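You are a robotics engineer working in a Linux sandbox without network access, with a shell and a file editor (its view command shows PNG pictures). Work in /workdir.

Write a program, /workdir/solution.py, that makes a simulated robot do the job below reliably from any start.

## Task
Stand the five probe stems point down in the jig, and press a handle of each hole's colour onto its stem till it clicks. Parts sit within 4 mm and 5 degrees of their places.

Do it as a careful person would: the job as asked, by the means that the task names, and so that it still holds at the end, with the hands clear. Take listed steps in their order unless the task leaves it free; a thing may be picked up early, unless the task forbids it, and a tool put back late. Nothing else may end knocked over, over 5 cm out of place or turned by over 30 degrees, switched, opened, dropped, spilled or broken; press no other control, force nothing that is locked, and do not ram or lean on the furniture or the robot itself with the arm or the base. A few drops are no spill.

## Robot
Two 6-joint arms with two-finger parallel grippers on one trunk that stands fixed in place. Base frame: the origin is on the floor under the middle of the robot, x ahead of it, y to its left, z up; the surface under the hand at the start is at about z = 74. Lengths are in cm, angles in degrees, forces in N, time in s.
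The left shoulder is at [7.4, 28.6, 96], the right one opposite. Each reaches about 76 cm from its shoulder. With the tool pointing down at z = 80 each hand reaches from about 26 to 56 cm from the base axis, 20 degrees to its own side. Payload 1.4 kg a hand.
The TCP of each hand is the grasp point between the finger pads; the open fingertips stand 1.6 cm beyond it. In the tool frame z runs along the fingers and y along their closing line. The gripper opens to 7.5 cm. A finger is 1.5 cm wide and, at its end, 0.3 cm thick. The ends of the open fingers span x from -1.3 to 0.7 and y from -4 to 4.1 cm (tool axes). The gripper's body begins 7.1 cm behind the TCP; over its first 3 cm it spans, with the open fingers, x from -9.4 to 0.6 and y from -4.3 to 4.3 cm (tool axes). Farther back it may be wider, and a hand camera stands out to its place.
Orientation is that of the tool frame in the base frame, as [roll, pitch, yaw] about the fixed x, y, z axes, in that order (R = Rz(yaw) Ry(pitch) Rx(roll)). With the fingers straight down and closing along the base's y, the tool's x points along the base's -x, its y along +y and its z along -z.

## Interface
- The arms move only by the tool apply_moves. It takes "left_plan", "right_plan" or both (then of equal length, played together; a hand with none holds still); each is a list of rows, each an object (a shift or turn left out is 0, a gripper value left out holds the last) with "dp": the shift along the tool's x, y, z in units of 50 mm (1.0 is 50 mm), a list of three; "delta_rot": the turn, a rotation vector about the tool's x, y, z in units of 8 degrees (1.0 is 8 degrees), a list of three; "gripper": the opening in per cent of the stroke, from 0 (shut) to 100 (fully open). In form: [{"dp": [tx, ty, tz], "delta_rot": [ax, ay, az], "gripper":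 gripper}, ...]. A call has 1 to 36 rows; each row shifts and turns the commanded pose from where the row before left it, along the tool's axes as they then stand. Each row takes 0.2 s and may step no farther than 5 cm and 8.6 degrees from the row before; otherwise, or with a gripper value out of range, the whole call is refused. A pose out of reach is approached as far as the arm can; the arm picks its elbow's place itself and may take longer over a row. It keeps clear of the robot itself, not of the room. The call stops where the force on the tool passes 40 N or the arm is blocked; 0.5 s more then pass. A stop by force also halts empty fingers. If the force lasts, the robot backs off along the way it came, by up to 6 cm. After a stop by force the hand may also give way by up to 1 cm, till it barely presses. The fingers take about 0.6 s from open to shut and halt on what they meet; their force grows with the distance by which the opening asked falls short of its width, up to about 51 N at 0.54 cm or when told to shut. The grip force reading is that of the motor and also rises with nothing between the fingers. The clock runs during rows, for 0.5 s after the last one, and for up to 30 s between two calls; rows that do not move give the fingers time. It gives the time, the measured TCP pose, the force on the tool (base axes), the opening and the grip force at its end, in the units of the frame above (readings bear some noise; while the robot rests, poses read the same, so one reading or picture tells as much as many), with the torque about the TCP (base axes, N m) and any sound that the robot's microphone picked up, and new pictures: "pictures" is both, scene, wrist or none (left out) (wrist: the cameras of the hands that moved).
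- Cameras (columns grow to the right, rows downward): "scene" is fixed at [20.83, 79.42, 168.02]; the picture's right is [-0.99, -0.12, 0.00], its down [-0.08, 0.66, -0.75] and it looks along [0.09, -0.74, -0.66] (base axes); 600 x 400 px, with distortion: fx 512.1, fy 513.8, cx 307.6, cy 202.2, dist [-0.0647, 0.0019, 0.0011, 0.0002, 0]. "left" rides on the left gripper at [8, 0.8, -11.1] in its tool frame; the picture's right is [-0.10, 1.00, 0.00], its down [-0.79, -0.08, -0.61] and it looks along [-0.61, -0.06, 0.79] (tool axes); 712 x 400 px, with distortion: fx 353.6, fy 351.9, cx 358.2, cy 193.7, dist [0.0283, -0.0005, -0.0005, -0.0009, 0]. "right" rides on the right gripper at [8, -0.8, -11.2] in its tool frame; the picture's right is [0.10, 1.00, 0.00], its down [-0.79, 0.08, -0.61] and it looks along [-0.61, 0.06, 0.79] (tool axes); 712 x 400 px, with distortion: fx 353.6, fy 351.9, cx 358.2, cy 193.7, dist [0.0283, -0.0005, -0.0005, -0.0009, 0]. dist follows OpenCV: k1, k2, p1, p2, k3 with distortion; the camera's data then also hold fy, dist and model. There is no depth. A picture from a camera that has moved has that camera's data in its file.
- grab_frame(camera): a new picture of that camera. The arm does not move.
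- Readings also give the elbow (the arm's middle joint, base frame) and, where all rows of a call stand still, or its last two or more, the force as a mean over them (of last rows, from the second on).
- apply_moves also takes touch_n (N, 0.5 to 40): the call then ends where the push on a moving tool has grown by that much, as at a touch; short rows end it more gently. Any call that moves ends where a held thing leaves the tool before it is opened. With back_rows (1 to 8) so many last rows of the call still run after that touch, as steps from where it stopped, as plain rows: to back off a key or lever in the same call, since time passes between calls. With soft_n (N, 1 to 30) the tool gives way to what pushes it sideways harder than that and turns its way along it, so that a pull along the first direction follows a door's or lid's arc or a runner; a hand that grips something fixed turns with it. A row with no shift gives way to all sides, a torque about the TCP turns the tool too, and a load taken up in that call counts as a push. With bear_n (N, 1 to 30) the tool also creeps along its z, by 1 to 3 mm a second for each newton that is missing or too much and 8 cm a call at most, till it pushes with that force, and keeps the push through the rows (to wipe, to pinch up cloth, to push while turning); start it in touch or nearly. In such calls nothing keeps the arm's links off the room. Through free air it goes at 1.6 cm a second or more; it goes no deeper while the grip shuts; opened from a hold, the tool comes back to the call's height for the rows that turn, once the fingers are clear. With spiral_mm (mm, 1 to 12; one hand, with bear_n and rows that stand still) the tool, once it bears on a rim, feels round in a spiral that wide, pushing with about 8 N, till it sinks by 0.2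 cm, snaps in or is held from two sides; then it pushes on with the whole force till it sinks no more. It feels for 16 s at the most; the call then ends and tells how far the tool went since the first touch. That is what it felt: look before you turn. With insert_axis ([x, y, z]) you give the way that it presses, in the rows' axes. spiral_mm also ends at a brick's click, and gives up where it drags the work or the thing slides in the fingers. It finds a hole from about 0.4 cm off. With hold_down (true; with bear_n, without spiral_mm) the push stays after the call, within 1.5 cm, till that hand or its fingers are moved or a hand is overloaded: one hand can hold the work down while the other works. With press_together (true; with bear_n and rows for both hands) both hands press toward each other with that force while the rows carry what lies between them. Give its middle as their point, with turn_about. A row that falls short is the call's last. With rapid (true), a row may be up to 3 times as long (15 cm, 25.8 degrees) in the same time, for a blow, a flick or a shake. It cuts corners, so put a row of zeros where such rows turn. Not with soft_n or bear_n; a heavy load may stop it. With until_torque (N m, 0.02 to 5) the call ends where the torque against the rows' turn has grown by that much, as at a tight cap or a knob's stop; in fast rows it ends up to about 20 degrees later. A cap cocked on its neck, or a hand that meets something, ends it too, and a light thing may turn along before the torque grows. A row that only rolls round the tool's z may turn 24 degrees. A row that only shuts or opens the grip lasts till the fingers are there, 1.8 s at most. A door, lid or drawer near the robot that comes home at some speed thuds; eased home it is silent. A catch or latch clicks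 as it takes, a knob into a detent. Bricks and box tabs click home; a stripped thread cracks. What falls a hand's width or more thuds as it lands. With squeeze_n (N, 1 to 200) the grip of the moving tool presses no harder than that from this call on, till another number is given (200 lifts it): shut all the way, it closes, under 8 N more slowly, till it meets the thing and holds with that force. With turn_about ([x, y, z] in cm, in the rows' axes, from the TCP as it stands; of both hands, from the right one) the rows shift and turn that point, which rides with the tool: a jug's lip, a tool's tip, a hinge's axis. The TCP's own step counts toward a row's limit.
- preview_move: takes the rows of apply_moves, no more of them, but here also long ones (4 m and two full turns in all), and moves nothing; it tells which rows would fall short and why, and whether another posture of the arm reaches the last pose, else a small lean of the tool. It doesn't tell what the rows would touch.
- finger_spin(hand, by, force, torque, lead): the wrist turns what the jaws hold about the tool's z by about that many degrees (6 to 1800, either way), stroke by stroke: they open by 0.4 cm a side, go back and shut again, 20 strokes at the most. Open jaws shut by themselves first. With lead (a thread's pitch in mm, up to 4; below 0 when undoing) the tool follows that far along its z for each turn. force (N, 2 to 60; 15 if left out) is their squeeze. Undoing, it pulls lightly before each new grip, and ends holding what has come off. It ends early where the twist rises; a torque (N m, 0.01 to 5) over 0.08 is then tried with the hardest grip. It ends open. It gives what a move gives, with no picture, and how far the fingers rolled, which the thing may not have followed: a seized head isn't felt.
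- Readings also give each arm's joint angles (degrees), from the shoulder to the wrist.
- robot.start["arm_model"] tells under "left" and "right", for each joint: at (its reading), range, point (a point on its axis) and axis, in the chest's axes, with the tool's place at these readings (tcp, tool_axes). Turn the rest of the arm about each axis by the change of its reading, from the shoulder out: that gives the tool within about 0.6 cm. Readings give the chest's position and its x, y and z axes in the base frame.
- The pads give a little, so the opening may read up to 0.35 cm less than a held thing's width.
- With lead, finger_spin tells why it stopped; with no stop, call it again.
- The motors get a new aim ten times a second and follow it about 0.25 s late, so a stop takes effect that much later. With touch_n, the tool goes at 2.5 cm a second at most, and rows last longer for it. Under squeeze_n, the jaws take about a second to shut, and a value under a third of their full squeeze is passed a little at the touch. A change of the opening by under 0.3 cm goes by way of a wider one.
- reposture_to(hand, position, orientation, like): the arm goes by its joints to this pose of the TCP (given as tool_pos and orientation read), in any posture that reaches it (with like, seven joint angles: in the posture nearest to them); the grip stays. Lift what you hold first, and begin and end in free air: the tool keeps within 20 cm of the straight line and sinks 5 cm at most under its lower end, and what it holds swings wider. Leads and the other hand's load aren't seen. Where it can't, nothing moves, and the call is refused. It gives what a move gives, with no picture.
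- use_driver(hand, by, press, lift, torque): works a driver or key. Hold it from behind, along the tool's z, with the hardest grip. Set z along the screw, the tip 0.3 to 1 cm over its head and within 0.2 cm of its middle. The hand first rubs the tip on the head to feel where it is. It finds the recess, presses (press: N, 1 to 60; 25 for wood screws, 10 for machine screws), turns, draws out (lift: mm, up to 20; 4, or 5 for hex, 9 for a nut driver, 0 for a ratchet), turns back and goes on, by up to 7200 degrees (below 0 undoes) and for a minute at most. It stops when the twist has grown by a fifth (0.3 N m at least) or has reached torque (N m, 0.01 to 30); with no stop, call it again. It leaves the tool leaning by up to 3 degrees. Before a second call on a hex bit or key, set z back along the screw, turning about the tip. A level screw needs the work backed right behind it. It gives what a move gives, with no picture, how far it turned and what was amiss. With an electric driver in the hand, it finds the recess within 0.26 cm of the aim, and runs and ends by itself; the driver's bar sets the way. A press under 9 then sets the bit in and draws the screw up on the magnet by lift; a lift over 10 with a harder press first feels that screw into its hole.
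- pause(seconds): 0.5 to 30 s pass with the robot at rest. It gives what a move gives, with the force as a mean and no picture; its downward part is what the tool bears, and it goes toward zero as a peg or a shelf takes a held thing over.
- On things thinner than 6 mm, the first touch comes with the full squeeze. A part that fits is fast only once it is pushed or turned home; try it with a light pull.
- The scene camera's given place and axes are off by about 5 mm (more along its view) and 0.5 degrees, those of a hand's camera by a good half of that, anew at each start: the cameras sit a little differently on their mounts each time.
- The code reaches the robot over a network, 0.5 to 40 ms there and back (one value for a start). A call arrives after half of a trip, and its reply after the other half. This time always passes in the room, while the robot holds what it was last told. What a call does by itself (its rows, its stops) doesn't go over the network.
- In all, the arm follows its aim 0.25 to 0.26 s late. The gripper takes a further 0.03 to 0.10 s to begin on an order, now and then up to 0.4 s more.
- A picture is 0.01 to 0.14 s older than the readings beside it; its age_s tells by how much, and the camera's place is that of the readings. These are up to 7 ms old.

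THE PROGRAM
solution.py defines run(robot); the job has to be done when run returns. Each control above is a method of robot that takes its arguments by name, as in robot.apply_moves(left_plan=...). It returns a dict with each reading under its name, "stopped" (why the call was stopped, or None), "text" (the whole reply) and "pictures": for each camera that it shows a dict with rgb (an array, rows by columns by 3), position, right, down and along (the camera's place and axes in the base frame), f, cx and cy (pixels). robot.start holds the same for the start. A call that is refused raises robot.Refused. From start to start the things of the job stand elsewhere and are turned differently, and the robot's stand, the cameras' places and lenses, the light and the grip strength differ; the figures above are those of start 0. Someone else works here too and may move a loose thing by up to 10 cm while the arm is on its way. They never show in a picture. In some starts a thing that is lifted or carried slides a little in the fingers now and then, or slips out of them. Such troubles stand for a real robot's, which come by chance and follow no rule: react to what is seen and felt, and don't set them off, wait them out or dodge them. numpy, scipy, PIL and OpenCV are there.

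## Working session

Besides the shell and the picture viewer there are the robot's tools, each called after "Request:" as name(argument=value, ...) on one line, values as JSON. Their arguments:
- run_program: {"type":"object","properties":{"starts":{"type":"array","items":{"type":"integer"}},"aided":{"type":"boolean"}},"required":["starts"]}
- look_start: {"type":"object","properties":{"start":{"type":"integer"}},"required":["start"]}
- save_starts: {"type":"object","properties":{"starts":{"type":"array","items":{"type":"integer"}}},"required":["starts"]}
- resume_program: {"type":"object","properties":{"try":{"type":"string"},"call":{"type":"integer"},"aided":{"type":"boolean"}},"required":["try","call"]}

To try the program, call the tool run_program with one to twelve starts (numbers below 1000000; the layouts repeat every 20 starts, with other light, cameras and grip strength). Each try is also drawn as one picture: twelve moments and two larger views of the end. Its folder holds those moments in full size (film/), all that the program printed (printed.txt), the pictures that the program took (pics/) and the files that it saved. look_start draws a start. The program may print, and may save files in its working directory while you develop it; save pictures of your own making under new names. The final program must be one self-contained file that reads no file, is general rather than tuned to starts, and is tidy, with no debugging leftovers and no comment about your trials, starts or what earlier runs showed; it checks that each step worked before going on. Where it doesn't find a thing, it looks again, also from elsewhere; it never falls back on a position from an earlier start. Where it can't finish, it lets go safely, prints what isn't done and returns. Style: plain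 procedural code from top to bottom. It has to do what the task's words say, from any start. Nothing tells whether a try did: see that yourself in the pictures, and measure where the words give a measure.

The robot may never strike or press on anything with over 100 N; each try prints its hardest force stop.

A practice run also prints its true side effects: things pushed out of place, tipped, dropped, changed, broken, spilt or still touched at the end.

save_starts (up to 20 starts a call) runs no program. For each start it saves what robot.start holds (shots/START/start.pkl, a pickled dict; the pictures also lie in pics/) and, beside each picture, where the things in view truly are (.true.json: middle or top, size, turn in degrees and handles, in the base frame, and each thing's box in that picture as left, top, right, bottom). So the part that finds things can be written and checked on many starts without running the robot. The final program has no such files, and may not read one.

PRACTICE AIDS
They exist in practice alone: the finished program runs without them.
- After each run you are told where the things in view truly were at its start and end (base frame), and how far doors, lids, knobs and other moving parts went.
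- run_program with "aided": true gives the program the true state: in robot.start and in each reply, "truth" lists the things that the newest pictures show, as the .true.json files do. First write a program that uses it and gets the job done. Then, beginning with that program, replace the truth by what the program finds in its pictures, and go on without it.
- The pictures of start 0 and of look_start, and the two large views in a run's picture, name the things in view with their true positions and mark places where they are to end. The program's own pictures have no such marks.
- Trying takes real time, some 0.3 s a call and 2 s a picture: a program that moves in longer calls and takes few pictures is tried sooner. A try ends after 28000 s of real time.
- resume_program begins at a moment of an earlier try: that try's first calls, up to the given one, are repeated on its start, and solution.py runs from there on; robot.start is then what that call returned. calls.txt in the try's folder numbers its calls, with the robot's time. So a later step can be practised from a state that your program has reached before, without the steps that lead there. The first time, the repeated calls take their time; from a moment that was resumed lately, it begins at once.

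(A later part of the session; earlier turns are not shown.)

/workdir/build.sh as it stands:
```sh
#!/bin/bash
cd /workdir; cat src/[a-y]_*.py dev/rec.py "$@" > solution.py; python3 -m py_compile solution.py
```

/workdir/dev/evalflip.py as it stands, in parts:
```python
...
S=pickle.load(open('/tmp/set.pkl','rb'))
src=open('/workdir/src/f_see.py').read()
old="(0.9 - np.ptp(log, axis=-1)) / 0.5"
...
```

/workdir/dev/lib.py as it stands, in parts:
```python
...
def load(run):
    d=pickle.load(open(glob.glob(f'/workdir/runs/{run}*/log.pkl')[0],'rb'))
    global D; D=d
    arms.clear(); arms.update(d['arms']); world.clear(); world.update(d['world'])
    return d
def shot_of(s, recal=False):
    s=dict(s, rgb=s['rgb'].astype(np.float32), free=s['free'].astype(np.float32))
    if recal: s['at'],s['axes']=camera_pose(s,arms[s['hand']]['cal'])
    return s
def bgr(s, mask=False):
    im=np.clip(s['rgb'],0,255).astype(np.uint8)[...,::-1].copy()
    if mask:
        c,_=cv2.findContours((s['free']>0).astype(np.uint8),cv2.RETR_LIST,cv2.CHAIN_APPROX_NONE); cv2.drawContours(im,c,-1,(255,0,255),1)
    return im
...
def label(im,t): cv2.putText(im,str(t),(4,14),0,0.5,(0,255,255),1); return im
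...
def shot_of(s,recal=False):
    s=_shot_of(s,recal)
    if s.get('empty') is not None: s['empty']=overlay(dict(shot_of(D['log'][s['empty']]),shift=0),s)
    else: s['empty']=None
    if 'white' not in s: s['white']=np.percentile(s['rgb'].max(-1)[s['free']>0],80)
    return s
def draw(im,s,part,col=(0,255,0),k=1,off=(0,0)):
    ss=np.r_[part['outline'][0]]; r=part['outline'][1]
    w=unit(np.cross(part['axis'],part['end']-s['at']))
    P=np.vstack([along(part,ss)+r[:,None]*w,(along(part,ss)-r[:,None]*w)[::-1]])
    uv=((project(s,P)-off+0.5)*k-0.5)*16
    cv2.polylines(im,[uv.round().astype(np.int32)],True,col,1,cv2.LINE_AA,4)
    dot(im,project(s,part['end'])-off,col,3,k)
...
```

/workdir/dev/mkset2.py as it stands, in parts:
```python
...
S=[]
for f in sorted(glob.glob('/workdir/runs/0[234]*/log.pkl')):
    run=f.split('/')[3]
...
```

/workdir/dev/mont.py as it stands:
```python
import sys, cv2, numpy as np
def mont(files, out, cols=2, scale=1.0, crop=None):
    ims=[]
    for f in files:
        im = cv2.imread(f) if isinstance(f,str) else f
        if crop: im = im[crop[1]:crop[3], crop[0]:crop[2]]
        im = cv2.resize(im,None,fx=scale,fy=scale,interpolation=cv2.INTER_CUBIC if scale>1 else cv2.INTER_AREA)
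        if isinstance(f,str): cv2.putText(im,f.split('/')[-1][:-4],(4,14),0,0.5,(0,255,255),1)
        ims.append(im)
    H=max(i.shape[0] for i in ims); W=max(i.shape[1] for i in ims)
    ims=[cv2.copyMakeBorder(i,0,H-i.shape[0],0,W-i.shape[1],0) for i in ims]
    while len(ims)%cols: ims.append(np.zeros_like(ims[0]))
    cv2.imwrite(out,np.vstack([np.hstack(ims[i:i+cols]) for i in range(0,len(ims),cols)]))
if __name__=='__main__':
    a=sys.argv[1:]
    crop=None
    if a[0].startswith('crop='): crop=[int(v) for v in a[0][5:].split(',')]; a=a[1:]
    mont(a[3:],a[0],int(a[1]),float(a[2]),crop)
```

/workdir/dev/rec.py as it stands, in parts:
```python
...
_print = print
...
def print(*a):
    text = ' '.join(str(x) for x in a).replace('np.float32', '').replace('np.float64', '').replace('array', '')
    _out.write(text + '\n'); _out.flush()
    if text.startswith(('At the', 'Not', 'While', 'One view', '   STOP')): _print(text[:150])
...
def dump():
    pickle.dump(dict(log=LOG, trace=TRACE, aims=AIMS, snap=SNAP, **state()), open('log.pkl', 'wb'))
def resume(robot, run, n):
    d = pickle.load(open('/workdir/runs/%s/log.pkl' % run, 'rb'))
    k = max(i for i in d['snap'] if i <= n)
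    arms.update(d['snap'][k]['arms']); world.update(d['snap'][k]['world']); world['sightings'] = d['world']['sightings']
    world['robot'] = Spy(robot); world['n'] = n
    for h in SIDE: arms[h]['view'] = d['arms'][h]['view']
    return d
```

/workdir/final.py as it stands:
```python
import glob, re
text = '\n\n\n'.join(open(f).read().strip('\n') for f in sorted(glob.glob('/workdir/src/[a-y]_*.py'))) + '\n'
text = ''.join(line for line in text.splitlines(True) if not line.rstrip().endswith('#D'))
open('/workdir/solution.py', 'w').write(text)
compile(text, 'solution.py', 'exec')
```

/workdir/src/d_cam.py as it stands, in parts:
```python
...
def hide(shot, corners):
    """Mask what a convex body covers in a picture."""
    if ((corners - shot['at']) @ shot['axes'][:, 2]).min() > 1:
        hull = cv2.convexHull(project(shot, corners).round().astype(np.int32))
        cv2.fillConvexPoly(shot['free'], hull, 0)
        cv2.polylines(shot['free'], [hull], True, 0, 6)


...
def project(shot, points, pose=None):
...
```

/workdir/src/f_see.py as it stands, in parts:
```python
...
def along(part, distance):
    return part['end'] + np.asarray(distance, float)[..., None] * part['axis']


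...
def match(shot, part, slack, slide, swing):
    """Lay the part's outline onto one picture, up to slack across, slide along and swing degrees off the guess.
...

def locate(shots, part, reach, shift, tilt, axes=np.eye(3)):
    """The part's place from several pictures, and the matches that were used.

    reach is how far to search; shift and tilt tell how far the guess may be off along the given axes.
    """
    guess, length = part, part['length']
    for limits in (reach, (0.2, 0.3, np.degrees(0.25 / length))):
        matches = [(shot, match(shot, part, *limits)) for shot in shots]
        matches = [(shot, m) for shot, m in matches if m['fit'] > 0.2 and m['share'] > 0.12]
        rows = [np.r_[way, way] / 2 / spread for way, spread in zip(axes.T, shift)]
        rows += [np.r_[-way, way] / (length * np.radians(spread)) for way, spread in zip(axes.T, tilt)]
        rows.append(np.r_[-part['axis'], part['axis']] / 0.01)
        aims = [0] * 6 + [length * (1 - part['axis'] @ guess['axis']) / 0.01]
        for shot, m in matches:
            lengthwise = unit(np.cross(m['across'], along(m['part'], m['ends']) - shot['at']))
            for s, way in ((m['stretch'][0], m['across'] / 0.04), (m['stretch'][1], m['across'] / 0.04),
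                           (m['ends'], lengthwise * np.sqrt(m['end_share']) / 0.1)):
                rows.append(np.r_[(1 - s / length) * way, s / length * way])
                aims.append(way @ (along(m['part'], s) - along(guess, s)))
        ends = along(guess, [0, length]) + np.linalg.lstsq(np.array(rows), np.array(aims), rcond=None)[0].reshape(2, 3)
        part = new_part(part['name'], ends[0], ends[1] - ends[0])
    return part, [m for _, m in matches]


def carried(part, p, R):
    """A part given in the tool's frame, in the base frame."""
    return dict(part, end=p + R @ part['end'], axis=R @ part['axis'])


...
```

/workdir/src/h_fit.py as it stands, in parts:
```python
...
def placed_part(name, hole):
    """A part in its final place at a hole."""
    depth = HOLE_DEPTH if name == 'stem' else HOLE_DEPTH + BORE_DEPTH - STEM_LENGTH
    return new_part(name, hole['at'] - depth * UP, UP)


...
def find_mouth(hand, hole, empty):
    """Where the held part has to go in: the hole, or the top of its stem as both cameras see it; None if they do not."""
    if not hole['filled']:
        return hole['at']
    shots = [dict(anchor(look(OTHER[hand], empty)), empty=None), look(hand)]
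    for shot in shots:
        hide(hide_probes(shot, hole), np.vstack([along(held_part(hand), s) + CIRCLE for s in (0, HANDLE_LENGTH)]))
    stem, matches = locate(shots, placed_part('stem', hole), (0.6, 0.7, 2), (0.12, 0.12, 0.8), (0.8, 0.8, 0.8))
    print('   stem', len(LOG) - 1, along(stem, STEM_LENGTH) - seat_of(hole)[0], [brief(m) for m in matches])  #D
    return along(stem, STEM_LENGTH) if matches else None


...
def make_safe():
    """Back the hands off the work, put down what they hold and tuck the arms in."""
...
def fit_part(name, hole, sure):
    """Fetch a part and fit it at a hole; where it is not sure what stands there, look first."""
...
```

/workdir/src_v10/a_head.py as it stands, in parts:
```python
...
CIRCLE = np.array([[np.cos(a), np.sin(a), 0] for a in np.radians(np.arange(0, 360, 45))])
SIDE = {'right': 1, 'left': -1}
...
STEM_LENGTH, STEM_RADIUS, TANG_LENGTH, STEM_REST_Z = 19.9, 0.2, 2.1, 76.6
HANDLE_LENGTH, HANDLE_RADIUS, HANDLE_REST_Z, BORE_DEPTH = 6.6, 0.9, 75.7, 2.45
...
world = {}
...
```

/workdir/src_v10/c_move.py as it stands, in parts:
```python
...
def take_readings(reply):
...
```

View /workdir/v/a.png

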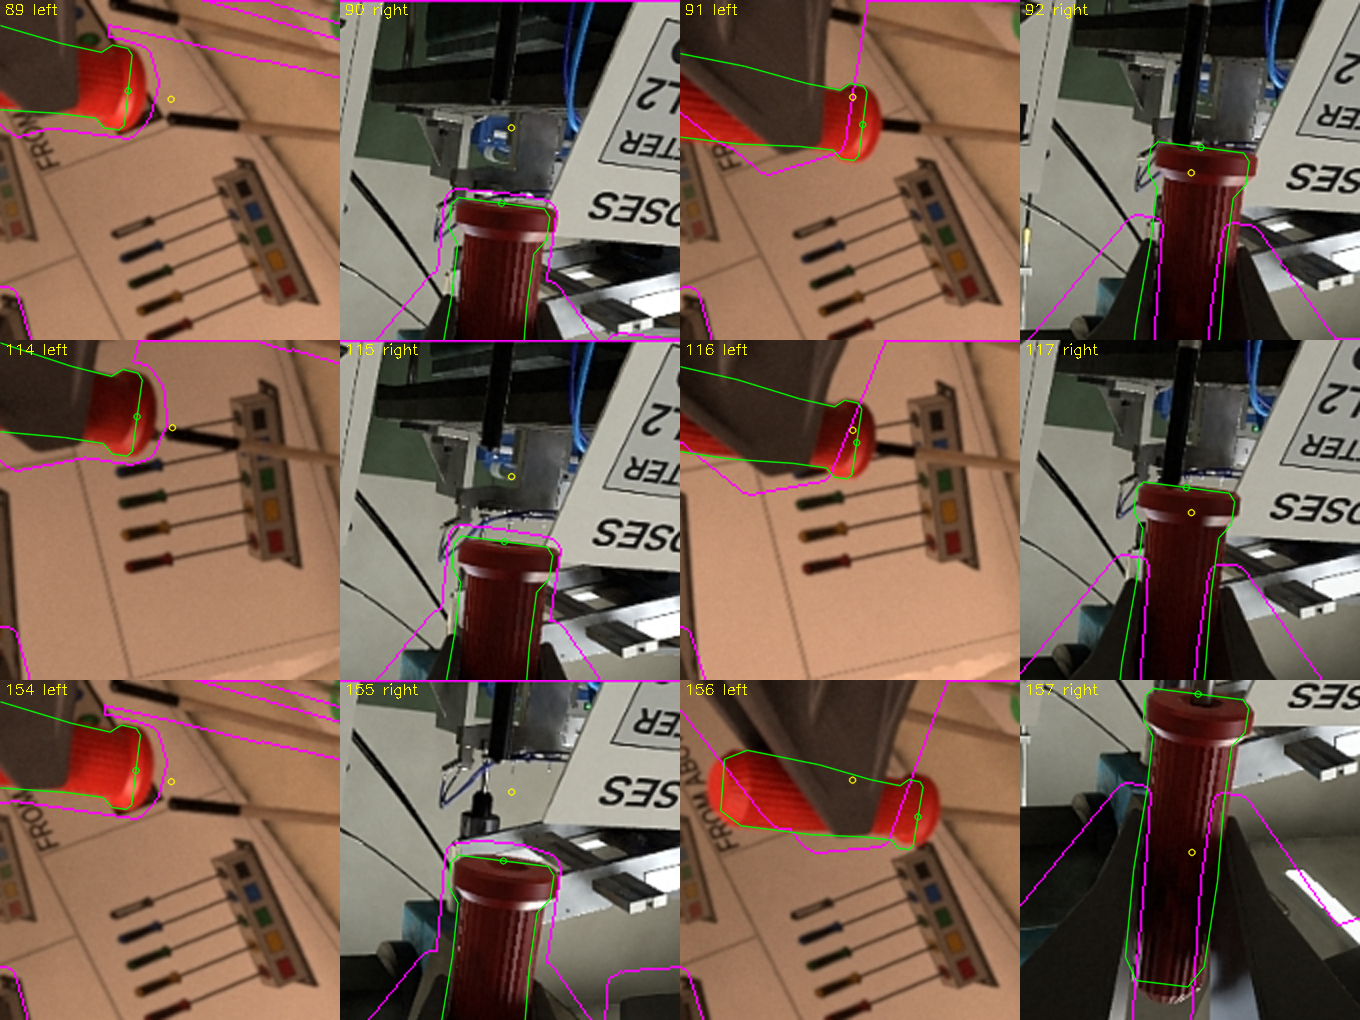

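```bash
cd /workdir/dev && cat > t28.py <<'EOF'
from lib import *
d=load(sys.argv[1]); ims=[]; hole=[h for h in world['holes'] if h['colour']==sys.argv[2]][0]
for i in map(int,sys.argv[3:]):
    s=shot_of(dict(d['log'][i],empty=None)); part=placed_part('stem',hole)
    m=match(s,part,0.6,0.7,2); top=along(m['part'],STEM_LENGTH)
    print(i,'fit %.2f share %.2f endfit %.2f'%(m['fit'],m['share'],m['end_fit']),m['stretch'],top-along(part,STEM_LENGTH))
    uv=project(s,along(part,STEM_LENGTH)).astype(int); k=2; o=np.clip(uv-[60,150],0,[712-120,400-220])
    im=cv2.resize(bgr(s,True)[o[1]:o[1]+220,o[0]:o[0]+120],None,fx=k,fy=k,interpolation=cv2.INTER_CUBIC)
    im=np.uint8(255*(im/255)**0.6); raw=im.copy()
    draw(im,s,m['part'],(0,255,0),k,o)
    ims.append(np.vstack([label(im,i),raw]))
cv2.imwrite('/workdir/v/a.png',np.hstack(ims))
EOF
python3 t28.py 043_start59 red 90 96 115 133 140 155; cd ..; grep -h "^   stem " runs/0{24,25,27,32,33,35,39,42,43}*/log.txt | grep -oE "'f[0-9.]+ s[0-9.]+ e[-0-9.]+'\]" | awk '{print substr($1,3,3)}' | sort | uniq -c
```

```text
90 fit 0.08 share 0.25 endfit -0.02 (np.float64(18.59), np.float64(19.91)) [ 0.17 -0.39 -0.77]
96 fit 0.11 share 0.30 endfit 0.30 (np.float64(18.31), np.float64(19.91)) [ 0.2  -0.45 -0.49]
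115 fit 0.18 share 0.31 endfit 0.38 (np.float64(18.229999999999997), np.float64(19.91)) [ 0.18 -0.41 -0.52]
133 fit 0.21 share 0.29 endfit 0.40 (np.float64(18.31), np.float64(19.91)) [ 0.08 -0.19 -0.52]
140 fit 0.15 share 0.27 endfit 0.28 (np.float64(18.47), np.float64(19.91)) [ 0.12 -0.28 -0.5 ]
155 fit 0.31 share 0.21 endfit 0.42 (np.float64(18.83), np.float64(19.95)) [ 0.14 -0.31 -0.57]
      1 0.2
     12 0.3
     17 0.4
     15 0.5
```

View /workdir/v/a.png

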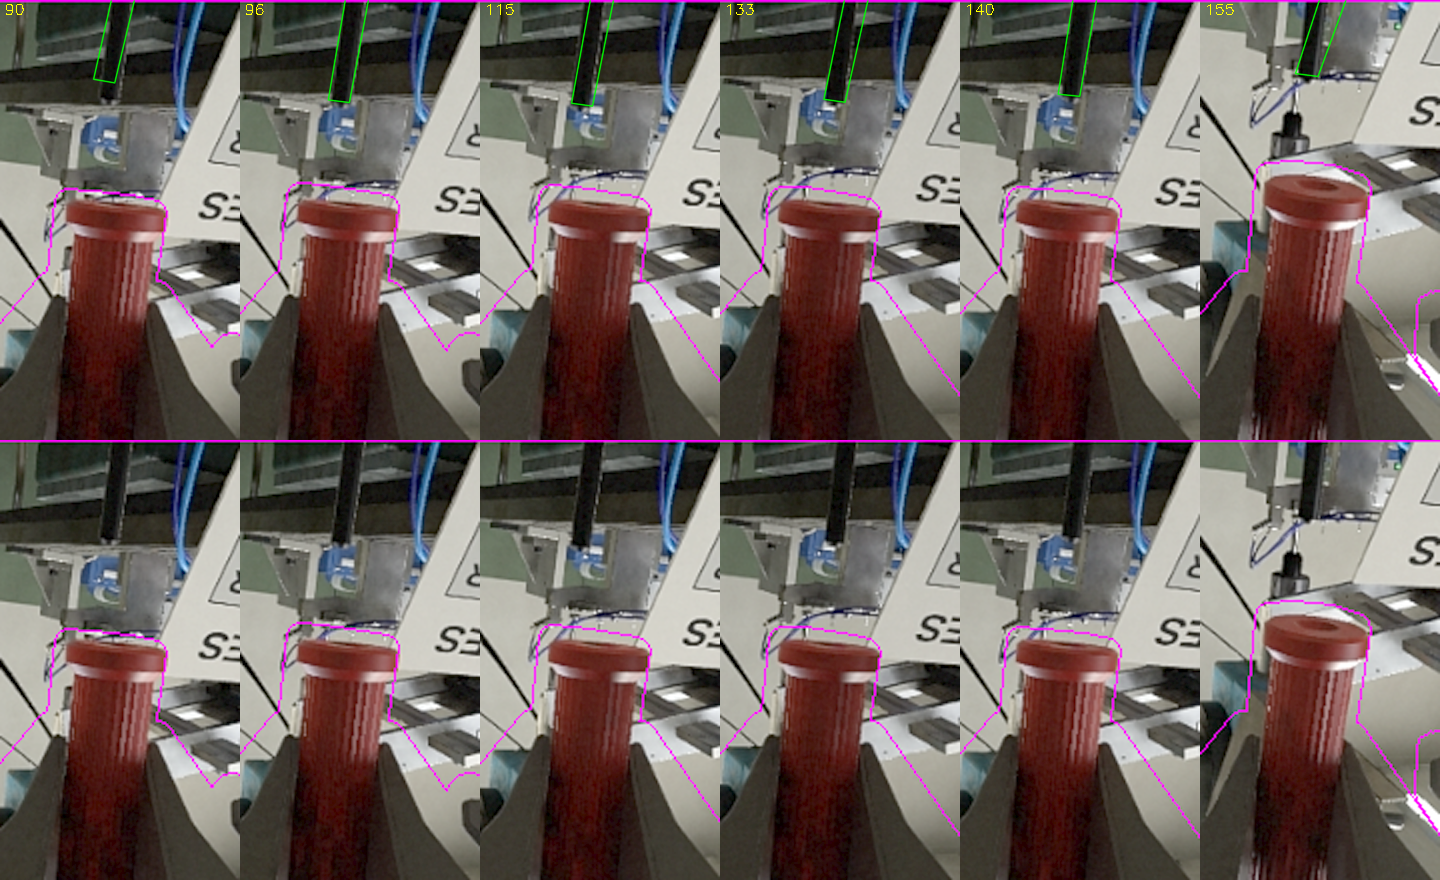

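```bash
cd /workdir/dev && cat > t29.py <<'EOF'
from lib import *
import re,os
ims=[];F=[]
for f in sorted(glob.glob('/workdir/runs/0[234]*/log.pkl')):
    run=f.split('/')[3]
    if int(run[:3]) not in (24,25,27,32,33,35,39,42,43) or not os.path.exists(f.replace('.pkl','.txt')): continue
    todo=[];
    L=open(f.replace('.pkl','.txt')).read().split('\n')
    for n,l in enumerate(L):
        if l.startswith('=='): col=l.split()[2]
        m=re.match(r'   stem (\d+) ',l)
        if m:
            fs=[float(x) for x in re.findall(r"'f([-0-9.]+)",l)]
            res=[x for x in L[n:n+60] if 'PUSHED' in x][:1]
            F.append((len(fs),fs[-1] if len(fs)>1 else 0,'True' in ''.join(res)))
            if len(fs)<2 or min(fs)<0.3: todo.append((int(m[1]),col,l,res))
    if not todo or run=='043_start59': continue
    d=load(run)
    for i,col,l,res in todo:
        hole=[h for h in world['holes'] if h['colour']==col][0]
        s=shot_of(dict(d['log'][i],empty=None)); part=placed_part('stem',hole)
        m=match(s,part,0.6,0.7,2); top=along(m['part'],STEM_LENGTH)
        print(len(ims),run,l,'| fit %.2f share %.2f endfit %.2f'%(m['fit'],m['share'],m['end_fit']),top-along(part,STEM_LENGTH),res[0][-18:] if res else '')
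        uv=project(s,along(part,STEM_LENGTH)).astype(int); k=2; o=np.clip(uv-[40,100],0,[712-80,400-130])
        im=cv2.resize(bgr(s,True)[o[1]:o[1]+130,o[0]:o[0]+80],None,fx=k,fy=k,interpolation=cv2.INTER_CUBIC)
        im=np.uint8(255*(im/255)**0.6)
        draw(im,s,m['part'],(0,255,0),k,o)
        ims.append(label(im,'%d %.2f'%(len(ims),m['fit'])))
F=np.array(F)
for lo,hi in ((-1,0.01),(0.01,0.3),(0.3,0.4),(0.4,0.5),(0.5,1)):
    k=(F[:,1]>lo)&(F[:,1]<=hi); print(lo,hi,k.sum(),F[k,2].mean())
while len(ims)%8: ims.append(0*ims[0])
cv2.imwrite('/workdir/v/a.png',np.vstack([np.hstack(ims[i:i+8]) for i in range(0,len(ims),8)]))
EOF
python3 t29.py | cut -c1-220
```

```text
0 024_start2    stem 89 [ 0.59 -0.22 -0.53] [('left', 'f0.27 s1.00 e0.19'), ('right', 'f0.54 s0.32 e0.37')] | fit 0.55 share 0.31 endfit 0.38 [ 0.05 -0.31 -0.24] 0.] deep 2.93 True
1 024_start2    stem 101 [ 0.11  0.05 -0.54] [('left', 'f0.27 s1.00 e0.19'), ('right', 'f0.47 s0.26 e0.44')] | fit 0.47 share 0.26 endfit 0.43 [-0.    0.02 -0.26] 0.] deep 2.75 True
2 025_start14    stem 151 [-0.02 -0.33 -0.51] [('left', 'f0.51 s1.00 e0.23'), ('right', 'f0.29 s0.23 e0.29')] | fit 0.28 share 0.23 endfit 0.29 [ 0.05 -0.34 -0.46] ] deep -0.06 False
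3 025_start15    stem 85 [-0.07  0.18 -0.46] [('left', 'f0.27 s1.00 e0.22'), ('right', 'f0.42 s0.27 e0.38')] | fit 0.42 share 0.27 endfit 0.40 [-0.07  0.17 -0.41] 0.] deep 2.54 True
4 025_start18    stem 169 [-0.05 -0.01 -0.34] [('left', 'f0.56 s1.00 e0.20')] | fit 0.19 share 0.27 endfit 0.20 [ 0.02 -0.2  -0.49] 0.] deep 2.54 True
5 025_start18    stem 181 [-0.2   0.11 -0.57] [('left', 'f0.58 s1.00 e0.22'), ('right', 'f0.25 s0.30 e0.26')] | fit 0.26 share 0.30 endfit 0.25 [-0.01  0.14 -0.39] ] deep -0.05 False
6 025_start18    stem 187 [-0.34  0.27 -0.63] [('left', 'f0.57 s1.00 e0.20'), ('right', 'f0.24 s0.31 e0.22')] | fit 0.25 share 0.32 endfit 0.26 [-0.04  0.32 -0.45] 0.] deep 2.46 True
7 025_start19    stem 88 [ 0.26  0.16 -0.33] [('left', 'f0.52 s1.00 e0.25')] | fit 0.09 share 0.18 endfit 0.02 [ 0.15 -0.33 -0.77] 0.] deep 2.85 True
8 027_start34    stem 80 [-0.09 -0.02 -0.28] [('left', 'f0.47 s1.00 e0.22')] | fit 0.37 share 0.07 endfit 0.43 [ 0.05 -0.12 -0.49] 0.] deep 2.51 True
9 027_start34    stem 128 [ 0.41  0.08 -0.5 ] [('left', 'f0.50 s1.00 e0.22'), ('right', 'f0.24 s0.18 e0.28')] | fit 0.24 share 0.18 endfit 0.27 [ 0.   -0.01 -0.69] 0.] deep 2.32 True
10 027_start38    stem 137 [-0.06  0.18 -0.4 ] [('left', 'f0.57 s1.00 e0.22'), ('right', 'f0.22 s0.24 e0.21')] | fit 0.24 share 0.25 endfit 0.23 [-0.03  0.18 -0.44] 0.] deep 2.54 True
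11 032_start41    stem 83 [ 0.17 -0.07 -0.37] [('left', 'f0.53 s1.00 e0.24'), ('right', 'f0.27 s0.24 e0.16')] | fit 0.27 share 0.24 endfit 0.12 [ 0.06 -0.12 -0.45] 0.] deep 2.64 True
12 032_start42    stem 76 [ 0.14 -0.09 -0.35] [('left', 'f0.29 s1.00 e0.26'), ('right', 'f0.54 s0.29 e0.42')] | fit 0.53 share 0.29 endfit 0.39 [ 0.06 -0.14 -0.22] 0.] deep 2.63 True
13 032_start42    stem 119 [ 0.18 -0.07 -0.34] [('left', 'f0.26 s1.00 e0.30'), ('right', 'f0.41 s0.41 e0.27')] | fit 0.41 share 0.40 endfit 0.29 [ 0.   -0.09 -0.2 ] 0.] deep 2.67 True
14 032_start43    stem 79 [ 0.09 -0.32 -0.38] [('left', 'f0.28 s1.00 e0.20'), ('right', 'f0.41 s0.23 e0.35')] | fit 0.41 share 0.23 endfit 0.37 [ 0.12 -0.28 -0.41] 0.] deep 2.58 True
15 032_start44    stem 90 [-0.06 -0.23 -0.39] [('right', 'f0.63 s0.82 e0.19'), ('left', 'f0.28 s0.19 e0.42')] | fit 0.28 share 0.19 endfit 0.41 [-0.11 -0.23 -0.44] 0.] deep 2.40 True
16 032_start45    stem 129 [ 0.21 -0.16 -0.33] [('left', 'f0.57 s1.00 e0.21'), ('right', 'f0.24 s0.21 e0.23')] | fit 0.23 share 0.21 endfit 0.22 [ 0.01 -0.19 -0.44] 0.] deep 2.43 True
17 033_start55    stem 79 [-0.13  0.13 -0.35] [('left', 'f0.28 s1.00 e0.23'), ('right', 'f0.37 s0.17 e0.38')] | fit 0.37 share 0.17 endfit 0.38 [-0.07  0.17 -0.46] 0.] deep 2.45 True
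18 033_start58    stem 133 [ 0.25 -0.03 -0.41] [('left', 'f0.57 s1.00 e0.20'), ('right', 'f0.25 s0.19 e0.24')] | fit 0.24 share 0.19 endfit 0.24 [ 0.01 -0.07 -0.46] 0.] deep 2.46 True
19 033_start59    stem 90 [ 0.1   0.07 -0.35] [('left', 'f0.49 s1.00 e0.23')] | fit 0.10 share 0.22 endfit 0.05 [ 0.04 -0.09 -0.76] 0.] deep 2.65 True
20 039_start7735    stem 14 [-0.11 -0.16 -0.35] ['f0.26 s1.00 e0.21', 'f0.50 s0.21 e0.43'] | fit 0.50 share 0.22 endfit 0.44 [ 0.03 -0.08 -0.38] 0.] deep 2.43 True
21 043_start42    stem 76 [ 0.63 -0.06 -0.35] ['f0.26 s1.00 e0.29', 'f0.53 s0.31 e0.41'] | fit 0.53 share 0.30 endfit 0.40 [ 0.12 -0.28 -0.41] 0.] deep 2.66 True
-1 0.01 12 0.3333333333333333
0.01 0.3 11 0.7272727272727273
0.3 0.4 65 0.9538461538461539
0.4 0.5 120 0.9666666666666667
0.5 1 53 0.9056603773584906
```

View /workdir/v/a.png

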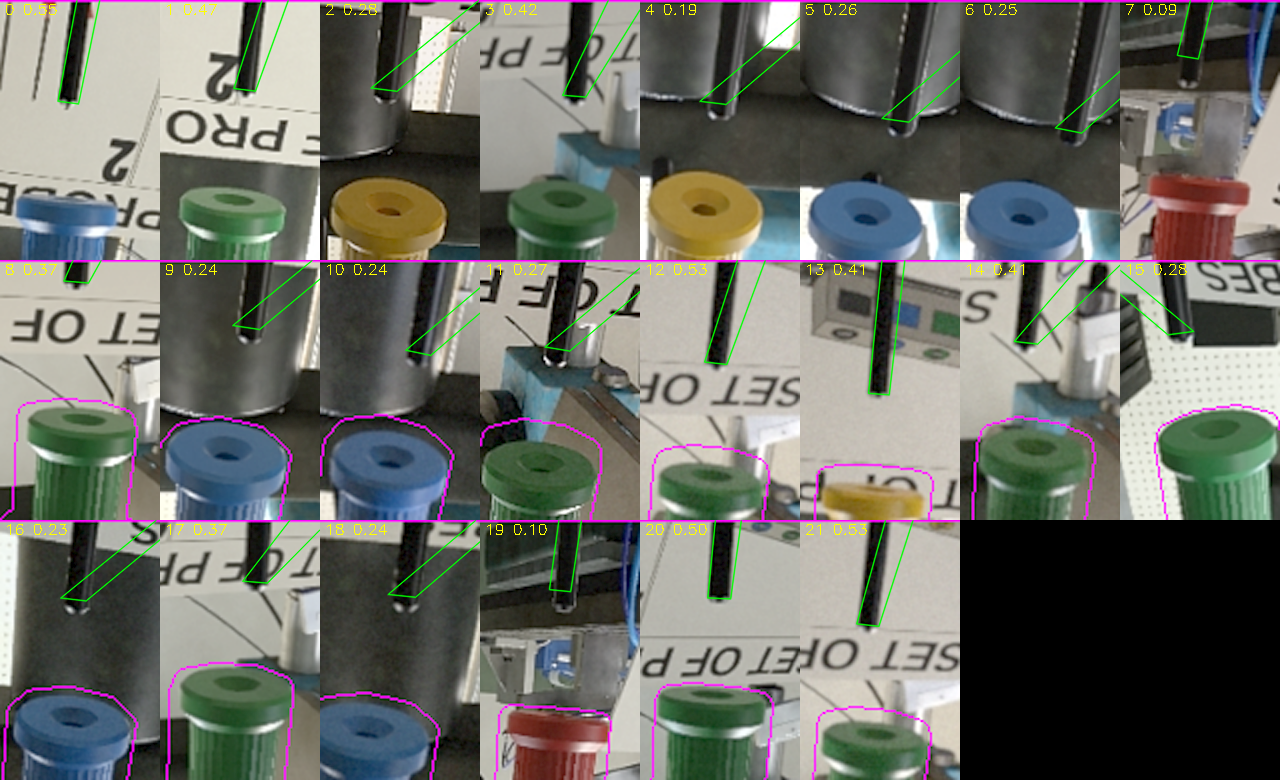

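```bash
cd /workdir && python3 - <<'EOF'
def sub(f,a,b):
    s=open(f).read(); assert s.count(a)==1,(f,a); open(f,'w').write(s.replace(a,b))
sub('src/f_see.py',"def locate(shots, part, reach, shift, tilt, axes=np.eye(3)):","def locate(shots, part, reach, shift, tilt, axes=np.eye(3), least=0.2):")
sub('src/f_see.py',"""and the matches that were used.
""","""and the matches that were used: those that fit by more than least.
""")
sub('src/f_see.py',"m['fit'] > 0.2 and m['share'] > 0.12]","m['fit'] > least and m['share'] > 0.6 * least]")
sub('src/h_fit.py',"(0.12, 0.12, 0.8), (0.8, 0.8, 0.8))","(0.12, 0.12, 0.8), (0.8, 0.8, 0.8), least=0.07)")
sub('src/h_fit.py',"if matches else None","if any(m['fit'] > 0.2 for m in matches) else None")
EOF
awk 'length>125' src/*.py | grep -v '#D'
cd dev && cat > t30.py <<'EOF'
from lib import *
for run,col,ids in (('043_start59','red',(90,96,102,108,115,121,127,133,140,155)),('025_start19','red',(88,)),('033_start59','red',(90,)),('025_start18','yellow',(169,)),('027_start34','green',(80,))):
    d=load(run); hole=[h for h in world['holes'] if h['colour']==col][0]
    for i in ids:
        shots=[shot_of(dict(d['log'][j],empty=None)) for j in (i-1,i)]; part=placed_part('stem',hole)
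        for s in shots:
            h=[h for h in SIDE if s['holds'][h]][0]; hp=carried(s['holds'][h],*s['tool'][h]); hide(s,np.vstack([along(hp,x)+CIRCLE for x in (0,HANDLE_LENGTH)]))
        out=[]
        for least in (0.2,0.07):
            st,ms=locate(shots,part,(0.6,0.7,2),(0.12,0.12,0.8),(0.8,0.8,0.8),least=least); out+=[along(st,STEM_LENGTH)-along(part,STEM_LENGTH),np.array([m['fit'] for m in ms])]
        print(run,i,*out)
EOF
python3 t30.py
```

```text
043_start59 90 [ 0.41  0.27 -0.14] [0.48] [ 0.65 -0.19 -0.75] [0.48 0.09]
043_start59 96 [ 0.37  0.24 -0.14] [0.5] [ 0.67 -0.27 -0.53] [0.49 0.12]
043_start59 102 [ 0.31  0.2  -0.09] [0.5] [ 0.62 -0.35 -0.53] [0.49 0.12]
043_start59 108 [ 0.24  0.15 -0.07] [0.49] [ 0.52 -0.36 -0.51] [0.48 0.13]
043_start59 115 [ 0.09  0.11 -0.05] [0.39] [ 0.56 -0.28 -0.49] [0.38 0.19]
043_start59 121 [ 0.15  0.19 -0.06] [0.38] [ 0.66 -0.28 -0.53] [0.38 0.18]
043_start59 127 [ 0.33  0.44 -0.17] [0.4] [ 0.74  0.09 -0.53] [0.39 0.2 ]
043_start59 133 [ 0.72  0.09 -0.52] [0.4  0.22] [ 0.72  0.09 -0.52] [0.4  0.22]
043_start59 140 [ 0.47  0.11 -0.32] [0.37] [ 0.53 -0.14 -0.53] [0.37 0.15]
043_start59 155 [ 0.66 -0.1  -0.51] [0.48 0.32] [ 0.66 -0.1  -0.51] [0.48 0.32]
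025_start19 88 [ 0.2   0.12 -0.19] [0.52] [ 0.39 -0.22 -0.82] [0.51 0.08]
033_start59 90 [ 0.1   0.07 -0.35] [0.49] [ 0.16 -0.03 -0.68] [0.49 0.09]
025_start18 169 [ 0.06  0.05 -0.21] [0.57] [ 0.22 -0.18 -0.56] [0.57 0.18]
027_start34 80 [-0.09 -0.02 -0.28] [0.47] [-0.04 -0.18 -0.45] [0.47 0.36]
```

```bash
cd /workdir && grep "^==" runs/043_start57/log.txt; N=$(grep "^== stem" runs/043_start57/log.txt | tail -1 | awk '{print $5}'); echo $N; cat > dev/nostem.py <<EOF


def run(robot):
    try:
        resume(robot, '043_start57', $N)
        take_readings(robot.start)
        hole = [h for h in world['holes'] if not h['filled']][0]
        hole['filled'] = True
        fit_part(hole['colour'], hole, True)
        _print([(h['colour'], h['filled'], h['clicked']) for h in world['holes']])
        fit_part('stem', hole, False)
        fit_part(hole['colour'], hole, False)
        make_safe()
        _print([(h['colour'], h['filled'], h['clicked']) for h in world['holes']])
    finally:
        dump()
EOF
./build.sh dev/nostem.py; sed -n "$((N-2)),$((N+2))p" runs/043_start57/calls.txt
```

```text
== stem black n 56 t 98.7
== stem blue n 97 t 165.5
== stem green n 136 t 231.9
== stem yellow n 176 t 299.1
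== stem red n 215 t 363.6
== green green n 264 t 452.7
== red red n 307 t 513.4
== black black n 351 t 572.0
== yellow yellow n 394 t 632.0
== blue blue n 437 t 693.7
215
213 361.5 s apply_moves
214 363.6 s apply_moves
215 363.6 s grab_frame
216 368.7 s apply_moves
217 370.7 s apply_moves
```

Request:
resume_program(try="043_start57", call=215)

```text
start 57: the program ran to its end; ended at 759 s after 215 calls; force stops 0; side effects: none; picture: runs/044_start57/film.png
truly, at the start (base frame, cm): probe stem middle [33.3, -33.1, 76.6], turned 112.0 degrees; probe stem middle [36.7, -31.9, 76.6], turned 112.0 degrees; probe stem middle [40.1, -30.8, 76.6], turned 112.0 degrees; probe stem middle [43.3, -29.1, 76.6], turned 112.0 degrees; probe stem middle [46.7, -27.9, 76.6], turned 112.0 degrees; red handle middle [42.2, -1.7, 75.7], turned 80.0 degrees; yellow handle middle [35.0, -1.2, 75.7], turned 80.0 degrees; green handle middle [45.8, -1.9, 75.7], turned 80.0 degrees; blue handle middle [31.4, -1.0, 75.7], turned 80.0 degrees; black handle middle [38.6, -1.5, 75.7], turned 80.0 degrees; stem rest middle [40.0, -30.6, 75.4], turned -68.0 degrees; red hose plug middle [30.2, 10.0, 74.7], turned 90.0 degrees; handle board middle [38.6, -1.5, 74.5], turned -94.0 degrees; blue hose plug middle [38.8, 10.0, 74.7], turned 90.0 degrees; yellow hose plug middle [34.5, 14.0, 74.7], turned 90.0 degrees; green hose plug middle [43.1, 14.0, 74.7], turned 90.0 degrees
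truly, at the end (base frame, cm): probe stem middle [52.9, -19.7, 84.9], turned -166.0 degrees; probe stem middle [53.0, -24.7, 84.9], turned -156.0 degrees; probe stem middle [52.9, -5.5, 84.9], turned -164.0 degrees; probe stem middle [53.1, -15.1, 84.9], turned -168.0 degrees; probe stem middle [53.0, -10.2, 84.9], turned -164.0 degrees; red handle middle [52.8, -5.7, 95.7], turned -156.0 degrees; yellow handle middle [34.8, -1.3, 75.7], turned 80.0 degrees; green handle middle [45.6, -2.0, 75.7], turned 80.0 degrees; blue handle middle [31.2, -1.1, 75.7], turned 80.0 degrees; black handle middle [38.4, -1.6, 75.7], turned 80.0 degrees; stem rest middle [39.9, -30.6, 75.4], turned -67.0 degrees; yellow hose plug middle [34.5, 14.0, 74.7], turned 90.0 degrees; red hose plug middle [30.2, 10.0, 74.7], turned 90.0 degrees; blue hose plug middle [38.8, 10.0, 74.7], turned 90.0 degrees; green hose plug middle [43.1, 14.0, 74.7], turned 90.0 degrees; handle board middle [38.4, -1.6, 74.5], turned -94.0 degrees
At the red hole: the red handle does not find its seat.
[('black', True, False), ('blue', True, False), ('green', True, False), ('yellow', True, False), ('red', False, False)]
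[('black', True, False), ('blue', True, False), ('green', True, False), ('yellow', True, False), ('red', True, True)]
```

```bash
cd /workdir && grep -E "^==|PUSHED|At the|AGAIN|STOP|Not|unreach|While|TURN|FLIP|^   stem|shows" runs/044_start57/log.txt | cut -c1-160; python3 final.py; awk 'length>125' solution.py; grep -nE '#D|LOG|truth|open\(' solution.py; python3 -m pyflakes solution.py 2>&1 | head; diff final_v4.py solution.py; md5sum solution.py; cp solution.py final_v5.py; cp -r src src_v11
```

```text
== red red n 215 t 363.6
   stem 9 [ 0.  0. -0.] []
   stem 14 [-0.3  -0.04  0.05] ['f0.13 s0.22 e-0.00']
   stem 19 [0.03 0.   1.04] ['f0.09 s0.84 e0.07']
   stem 25 [ 0.09 -0.18 -0.9 ] ['f0.12 s0.19 e0.11']
At the red hole: the red handle does not find its seat.
== red red n 309 t 519.2
   shows 26 red red f0.00 s0.82 e0.00 off -2.18
   shows 27 red red f-0.00 s0.97 e0.00 off 2.27
   shows 28 red red f0.00 s0.83 e0.00 off -2.18
   shows 29 stem red f0.29 s0.74 e0.19 off -2.11
   shows 30 stem red f0.05 s0.77 e0.10 off -0.93
   shows 31 stem red f0.06 s0.75 e0.16 off -1.70
== stem red n 326 t 571.1
   shows 32 stem red f0.28 s0.73 e0.14 off -2.26
   shows 33 stem red f0.06 s0.75 e0.05 off -1.73
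   shows 34 stem red f0.06 s0.75 e0.16 off -1.84
   PUSHED stem nudge [0. 0. 0.] deep 3.66 False
   shows 43 stem red f0.72 s0.78 e0.23 off -0.68
== red red n 373 t 663.1
   shows 44 red red f0.00 s0.85 e0.00 off -2.18
   shows 45 red red f0.00 s0.97 e0.00 off 2.27
   shows 46 red red f0.00 s0.84 e0.00 off 2.19
   shows 47 stem red f0.32 s0.79 e0.21 off -0.45
   stem 56 [-0.01 -0.09 -0.52] ['f0.51 s1.00 e0.23', 'f0.39 s0.33 e0.23']
   PUSHED red nudge [0. 0. 0.] deep 2.52 True
   shows 59 red red f0.63 s0.97 e0.56 off -0.13
python3.13: No module named pyflakes
402d401
<     shot['empty'] = empty
403a403
>     shot['empty'] = overlay(empty, shot) if empty else None
406a407,422
> def overlay(empty, shot):
>     """An earlier picture from about the same place, moved and exposed so that it lies on this one; None if it cannot be."""
>     both = cv2.erode(empty['free'] * shot['free'], np.ones((15, 15))) > 0
>     logs = [np.log(each['rgb'].mean(-1) + 12) for each in (empty, shot)]
>     old, new = (np.clip(128 + 100 * (log - cv2.GaussianBlur(log, (0, 0), 8)), 0, 255).astype(np.uint8) for log in logs)
>     corners = cv2.goodFeaturesToTrack(old, 400, 0.01, 8, mask=both.astype(np.uint8))
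>     if corners is None or len(corners) < 20:
>         return None
>     warp, _ = cv2.findHomography(corners, cv2.calcOpticalFlowPyrLK(old, new, corners, None, maxLevel=2)[0], cv2.RANSAC, 1)
>     if warp is None:
>         return None
>     rgb, free = (cv2.warpPerspective(empty[layer], warp, both.shape[::-1]) for layer in ('rgb', 'free'))
>     gain = np.median((shot['rgb'][both] + 12) / (rgb[both] + 12), axis=0)
>     return {'rgb': (rgb + 12) * gain - 12, 'free': free.round(), 'shift': empty['shift']}
> 
> 
702c718
<         before, known = sample(shot['empty'], grid)
---
>         before, known = sample(dict(shot, **shot['empty']), grid)
810,811c826,827
< def locate(shots, part, reach, shift, tilt, axes=np.eye(3)):
<     """The part's place from several pictures, and the matches that were used.
---
> def locate(shots, part, reach, shift, tilt, axes=np.eye(3), least=0.2):
>     """The part's place from several pictures, and the matches that were used: those that fit by more than least.
818c834
<         matches = [(shot, m) for shot, m in matches if m['fit'] > 0.2 and m['share'] > 0.12]
---
>         matches = [(shot, m) for shot, m in matches if m['fit'] > least and m['share'] > 0.6 * least]
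1222,1224c1238,1241
<         part, matches = locate([shot], guess, reach, (0.8, 0.02, 0.8), (8, 0.1, 8), pose[1])
<         if matches and matches[0]['fit'] > least and matches[0]['end_fit'] > 0.04:
<             best, least = part, matches[0]['fit'] + 0.15
---
>         part, matches = locate([shot], guess, reach, (0.8, 0.02, 0.8), (3, 0.1, 3), pose[1])
>         trust = sum(m['fit'] for m in matches if m['end_fit'] > 0.04) - max(askew(part, guess) - 0.1, 0)
>         if trust > least:
>             best, least = part, trust + 0.15
1234c1251
<     """Where the held part has to go in: the hole, or the top of its stem as both cameras see it."""
---
>     """Where the held part has to go in: the hole, or the top of its stem as both cameras see it; None if they do not."""
1240,1241c1257,1258
<     stem, _ = locate(shots, placed_part('stem', hole), (0.6, 0.7, 2), (0.12, 0.12, 0.8), (0.8, 0.8, 0.8))
<     return along(stem, STEM_LENGTH)
---
>     stem, matches = locate(shots, placed_part('stem', hole), (0.6, 0.7, 2), (0.12, 0.12, 0.8), (0.8, 0.8, 0.8), least=0.07)
>     return along(stem, STEM_LENGTH) if any(m['fit'] > 0.2 for m in matches) else None
1394a1412,1414
>                 if name != 'stem' and not hole[state] and inspect(hole, 'stem') is None:
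>                     hole['filled'] = False
>                     return
b376cc03daf77464dc8e061adc38e89e  solution.py
```

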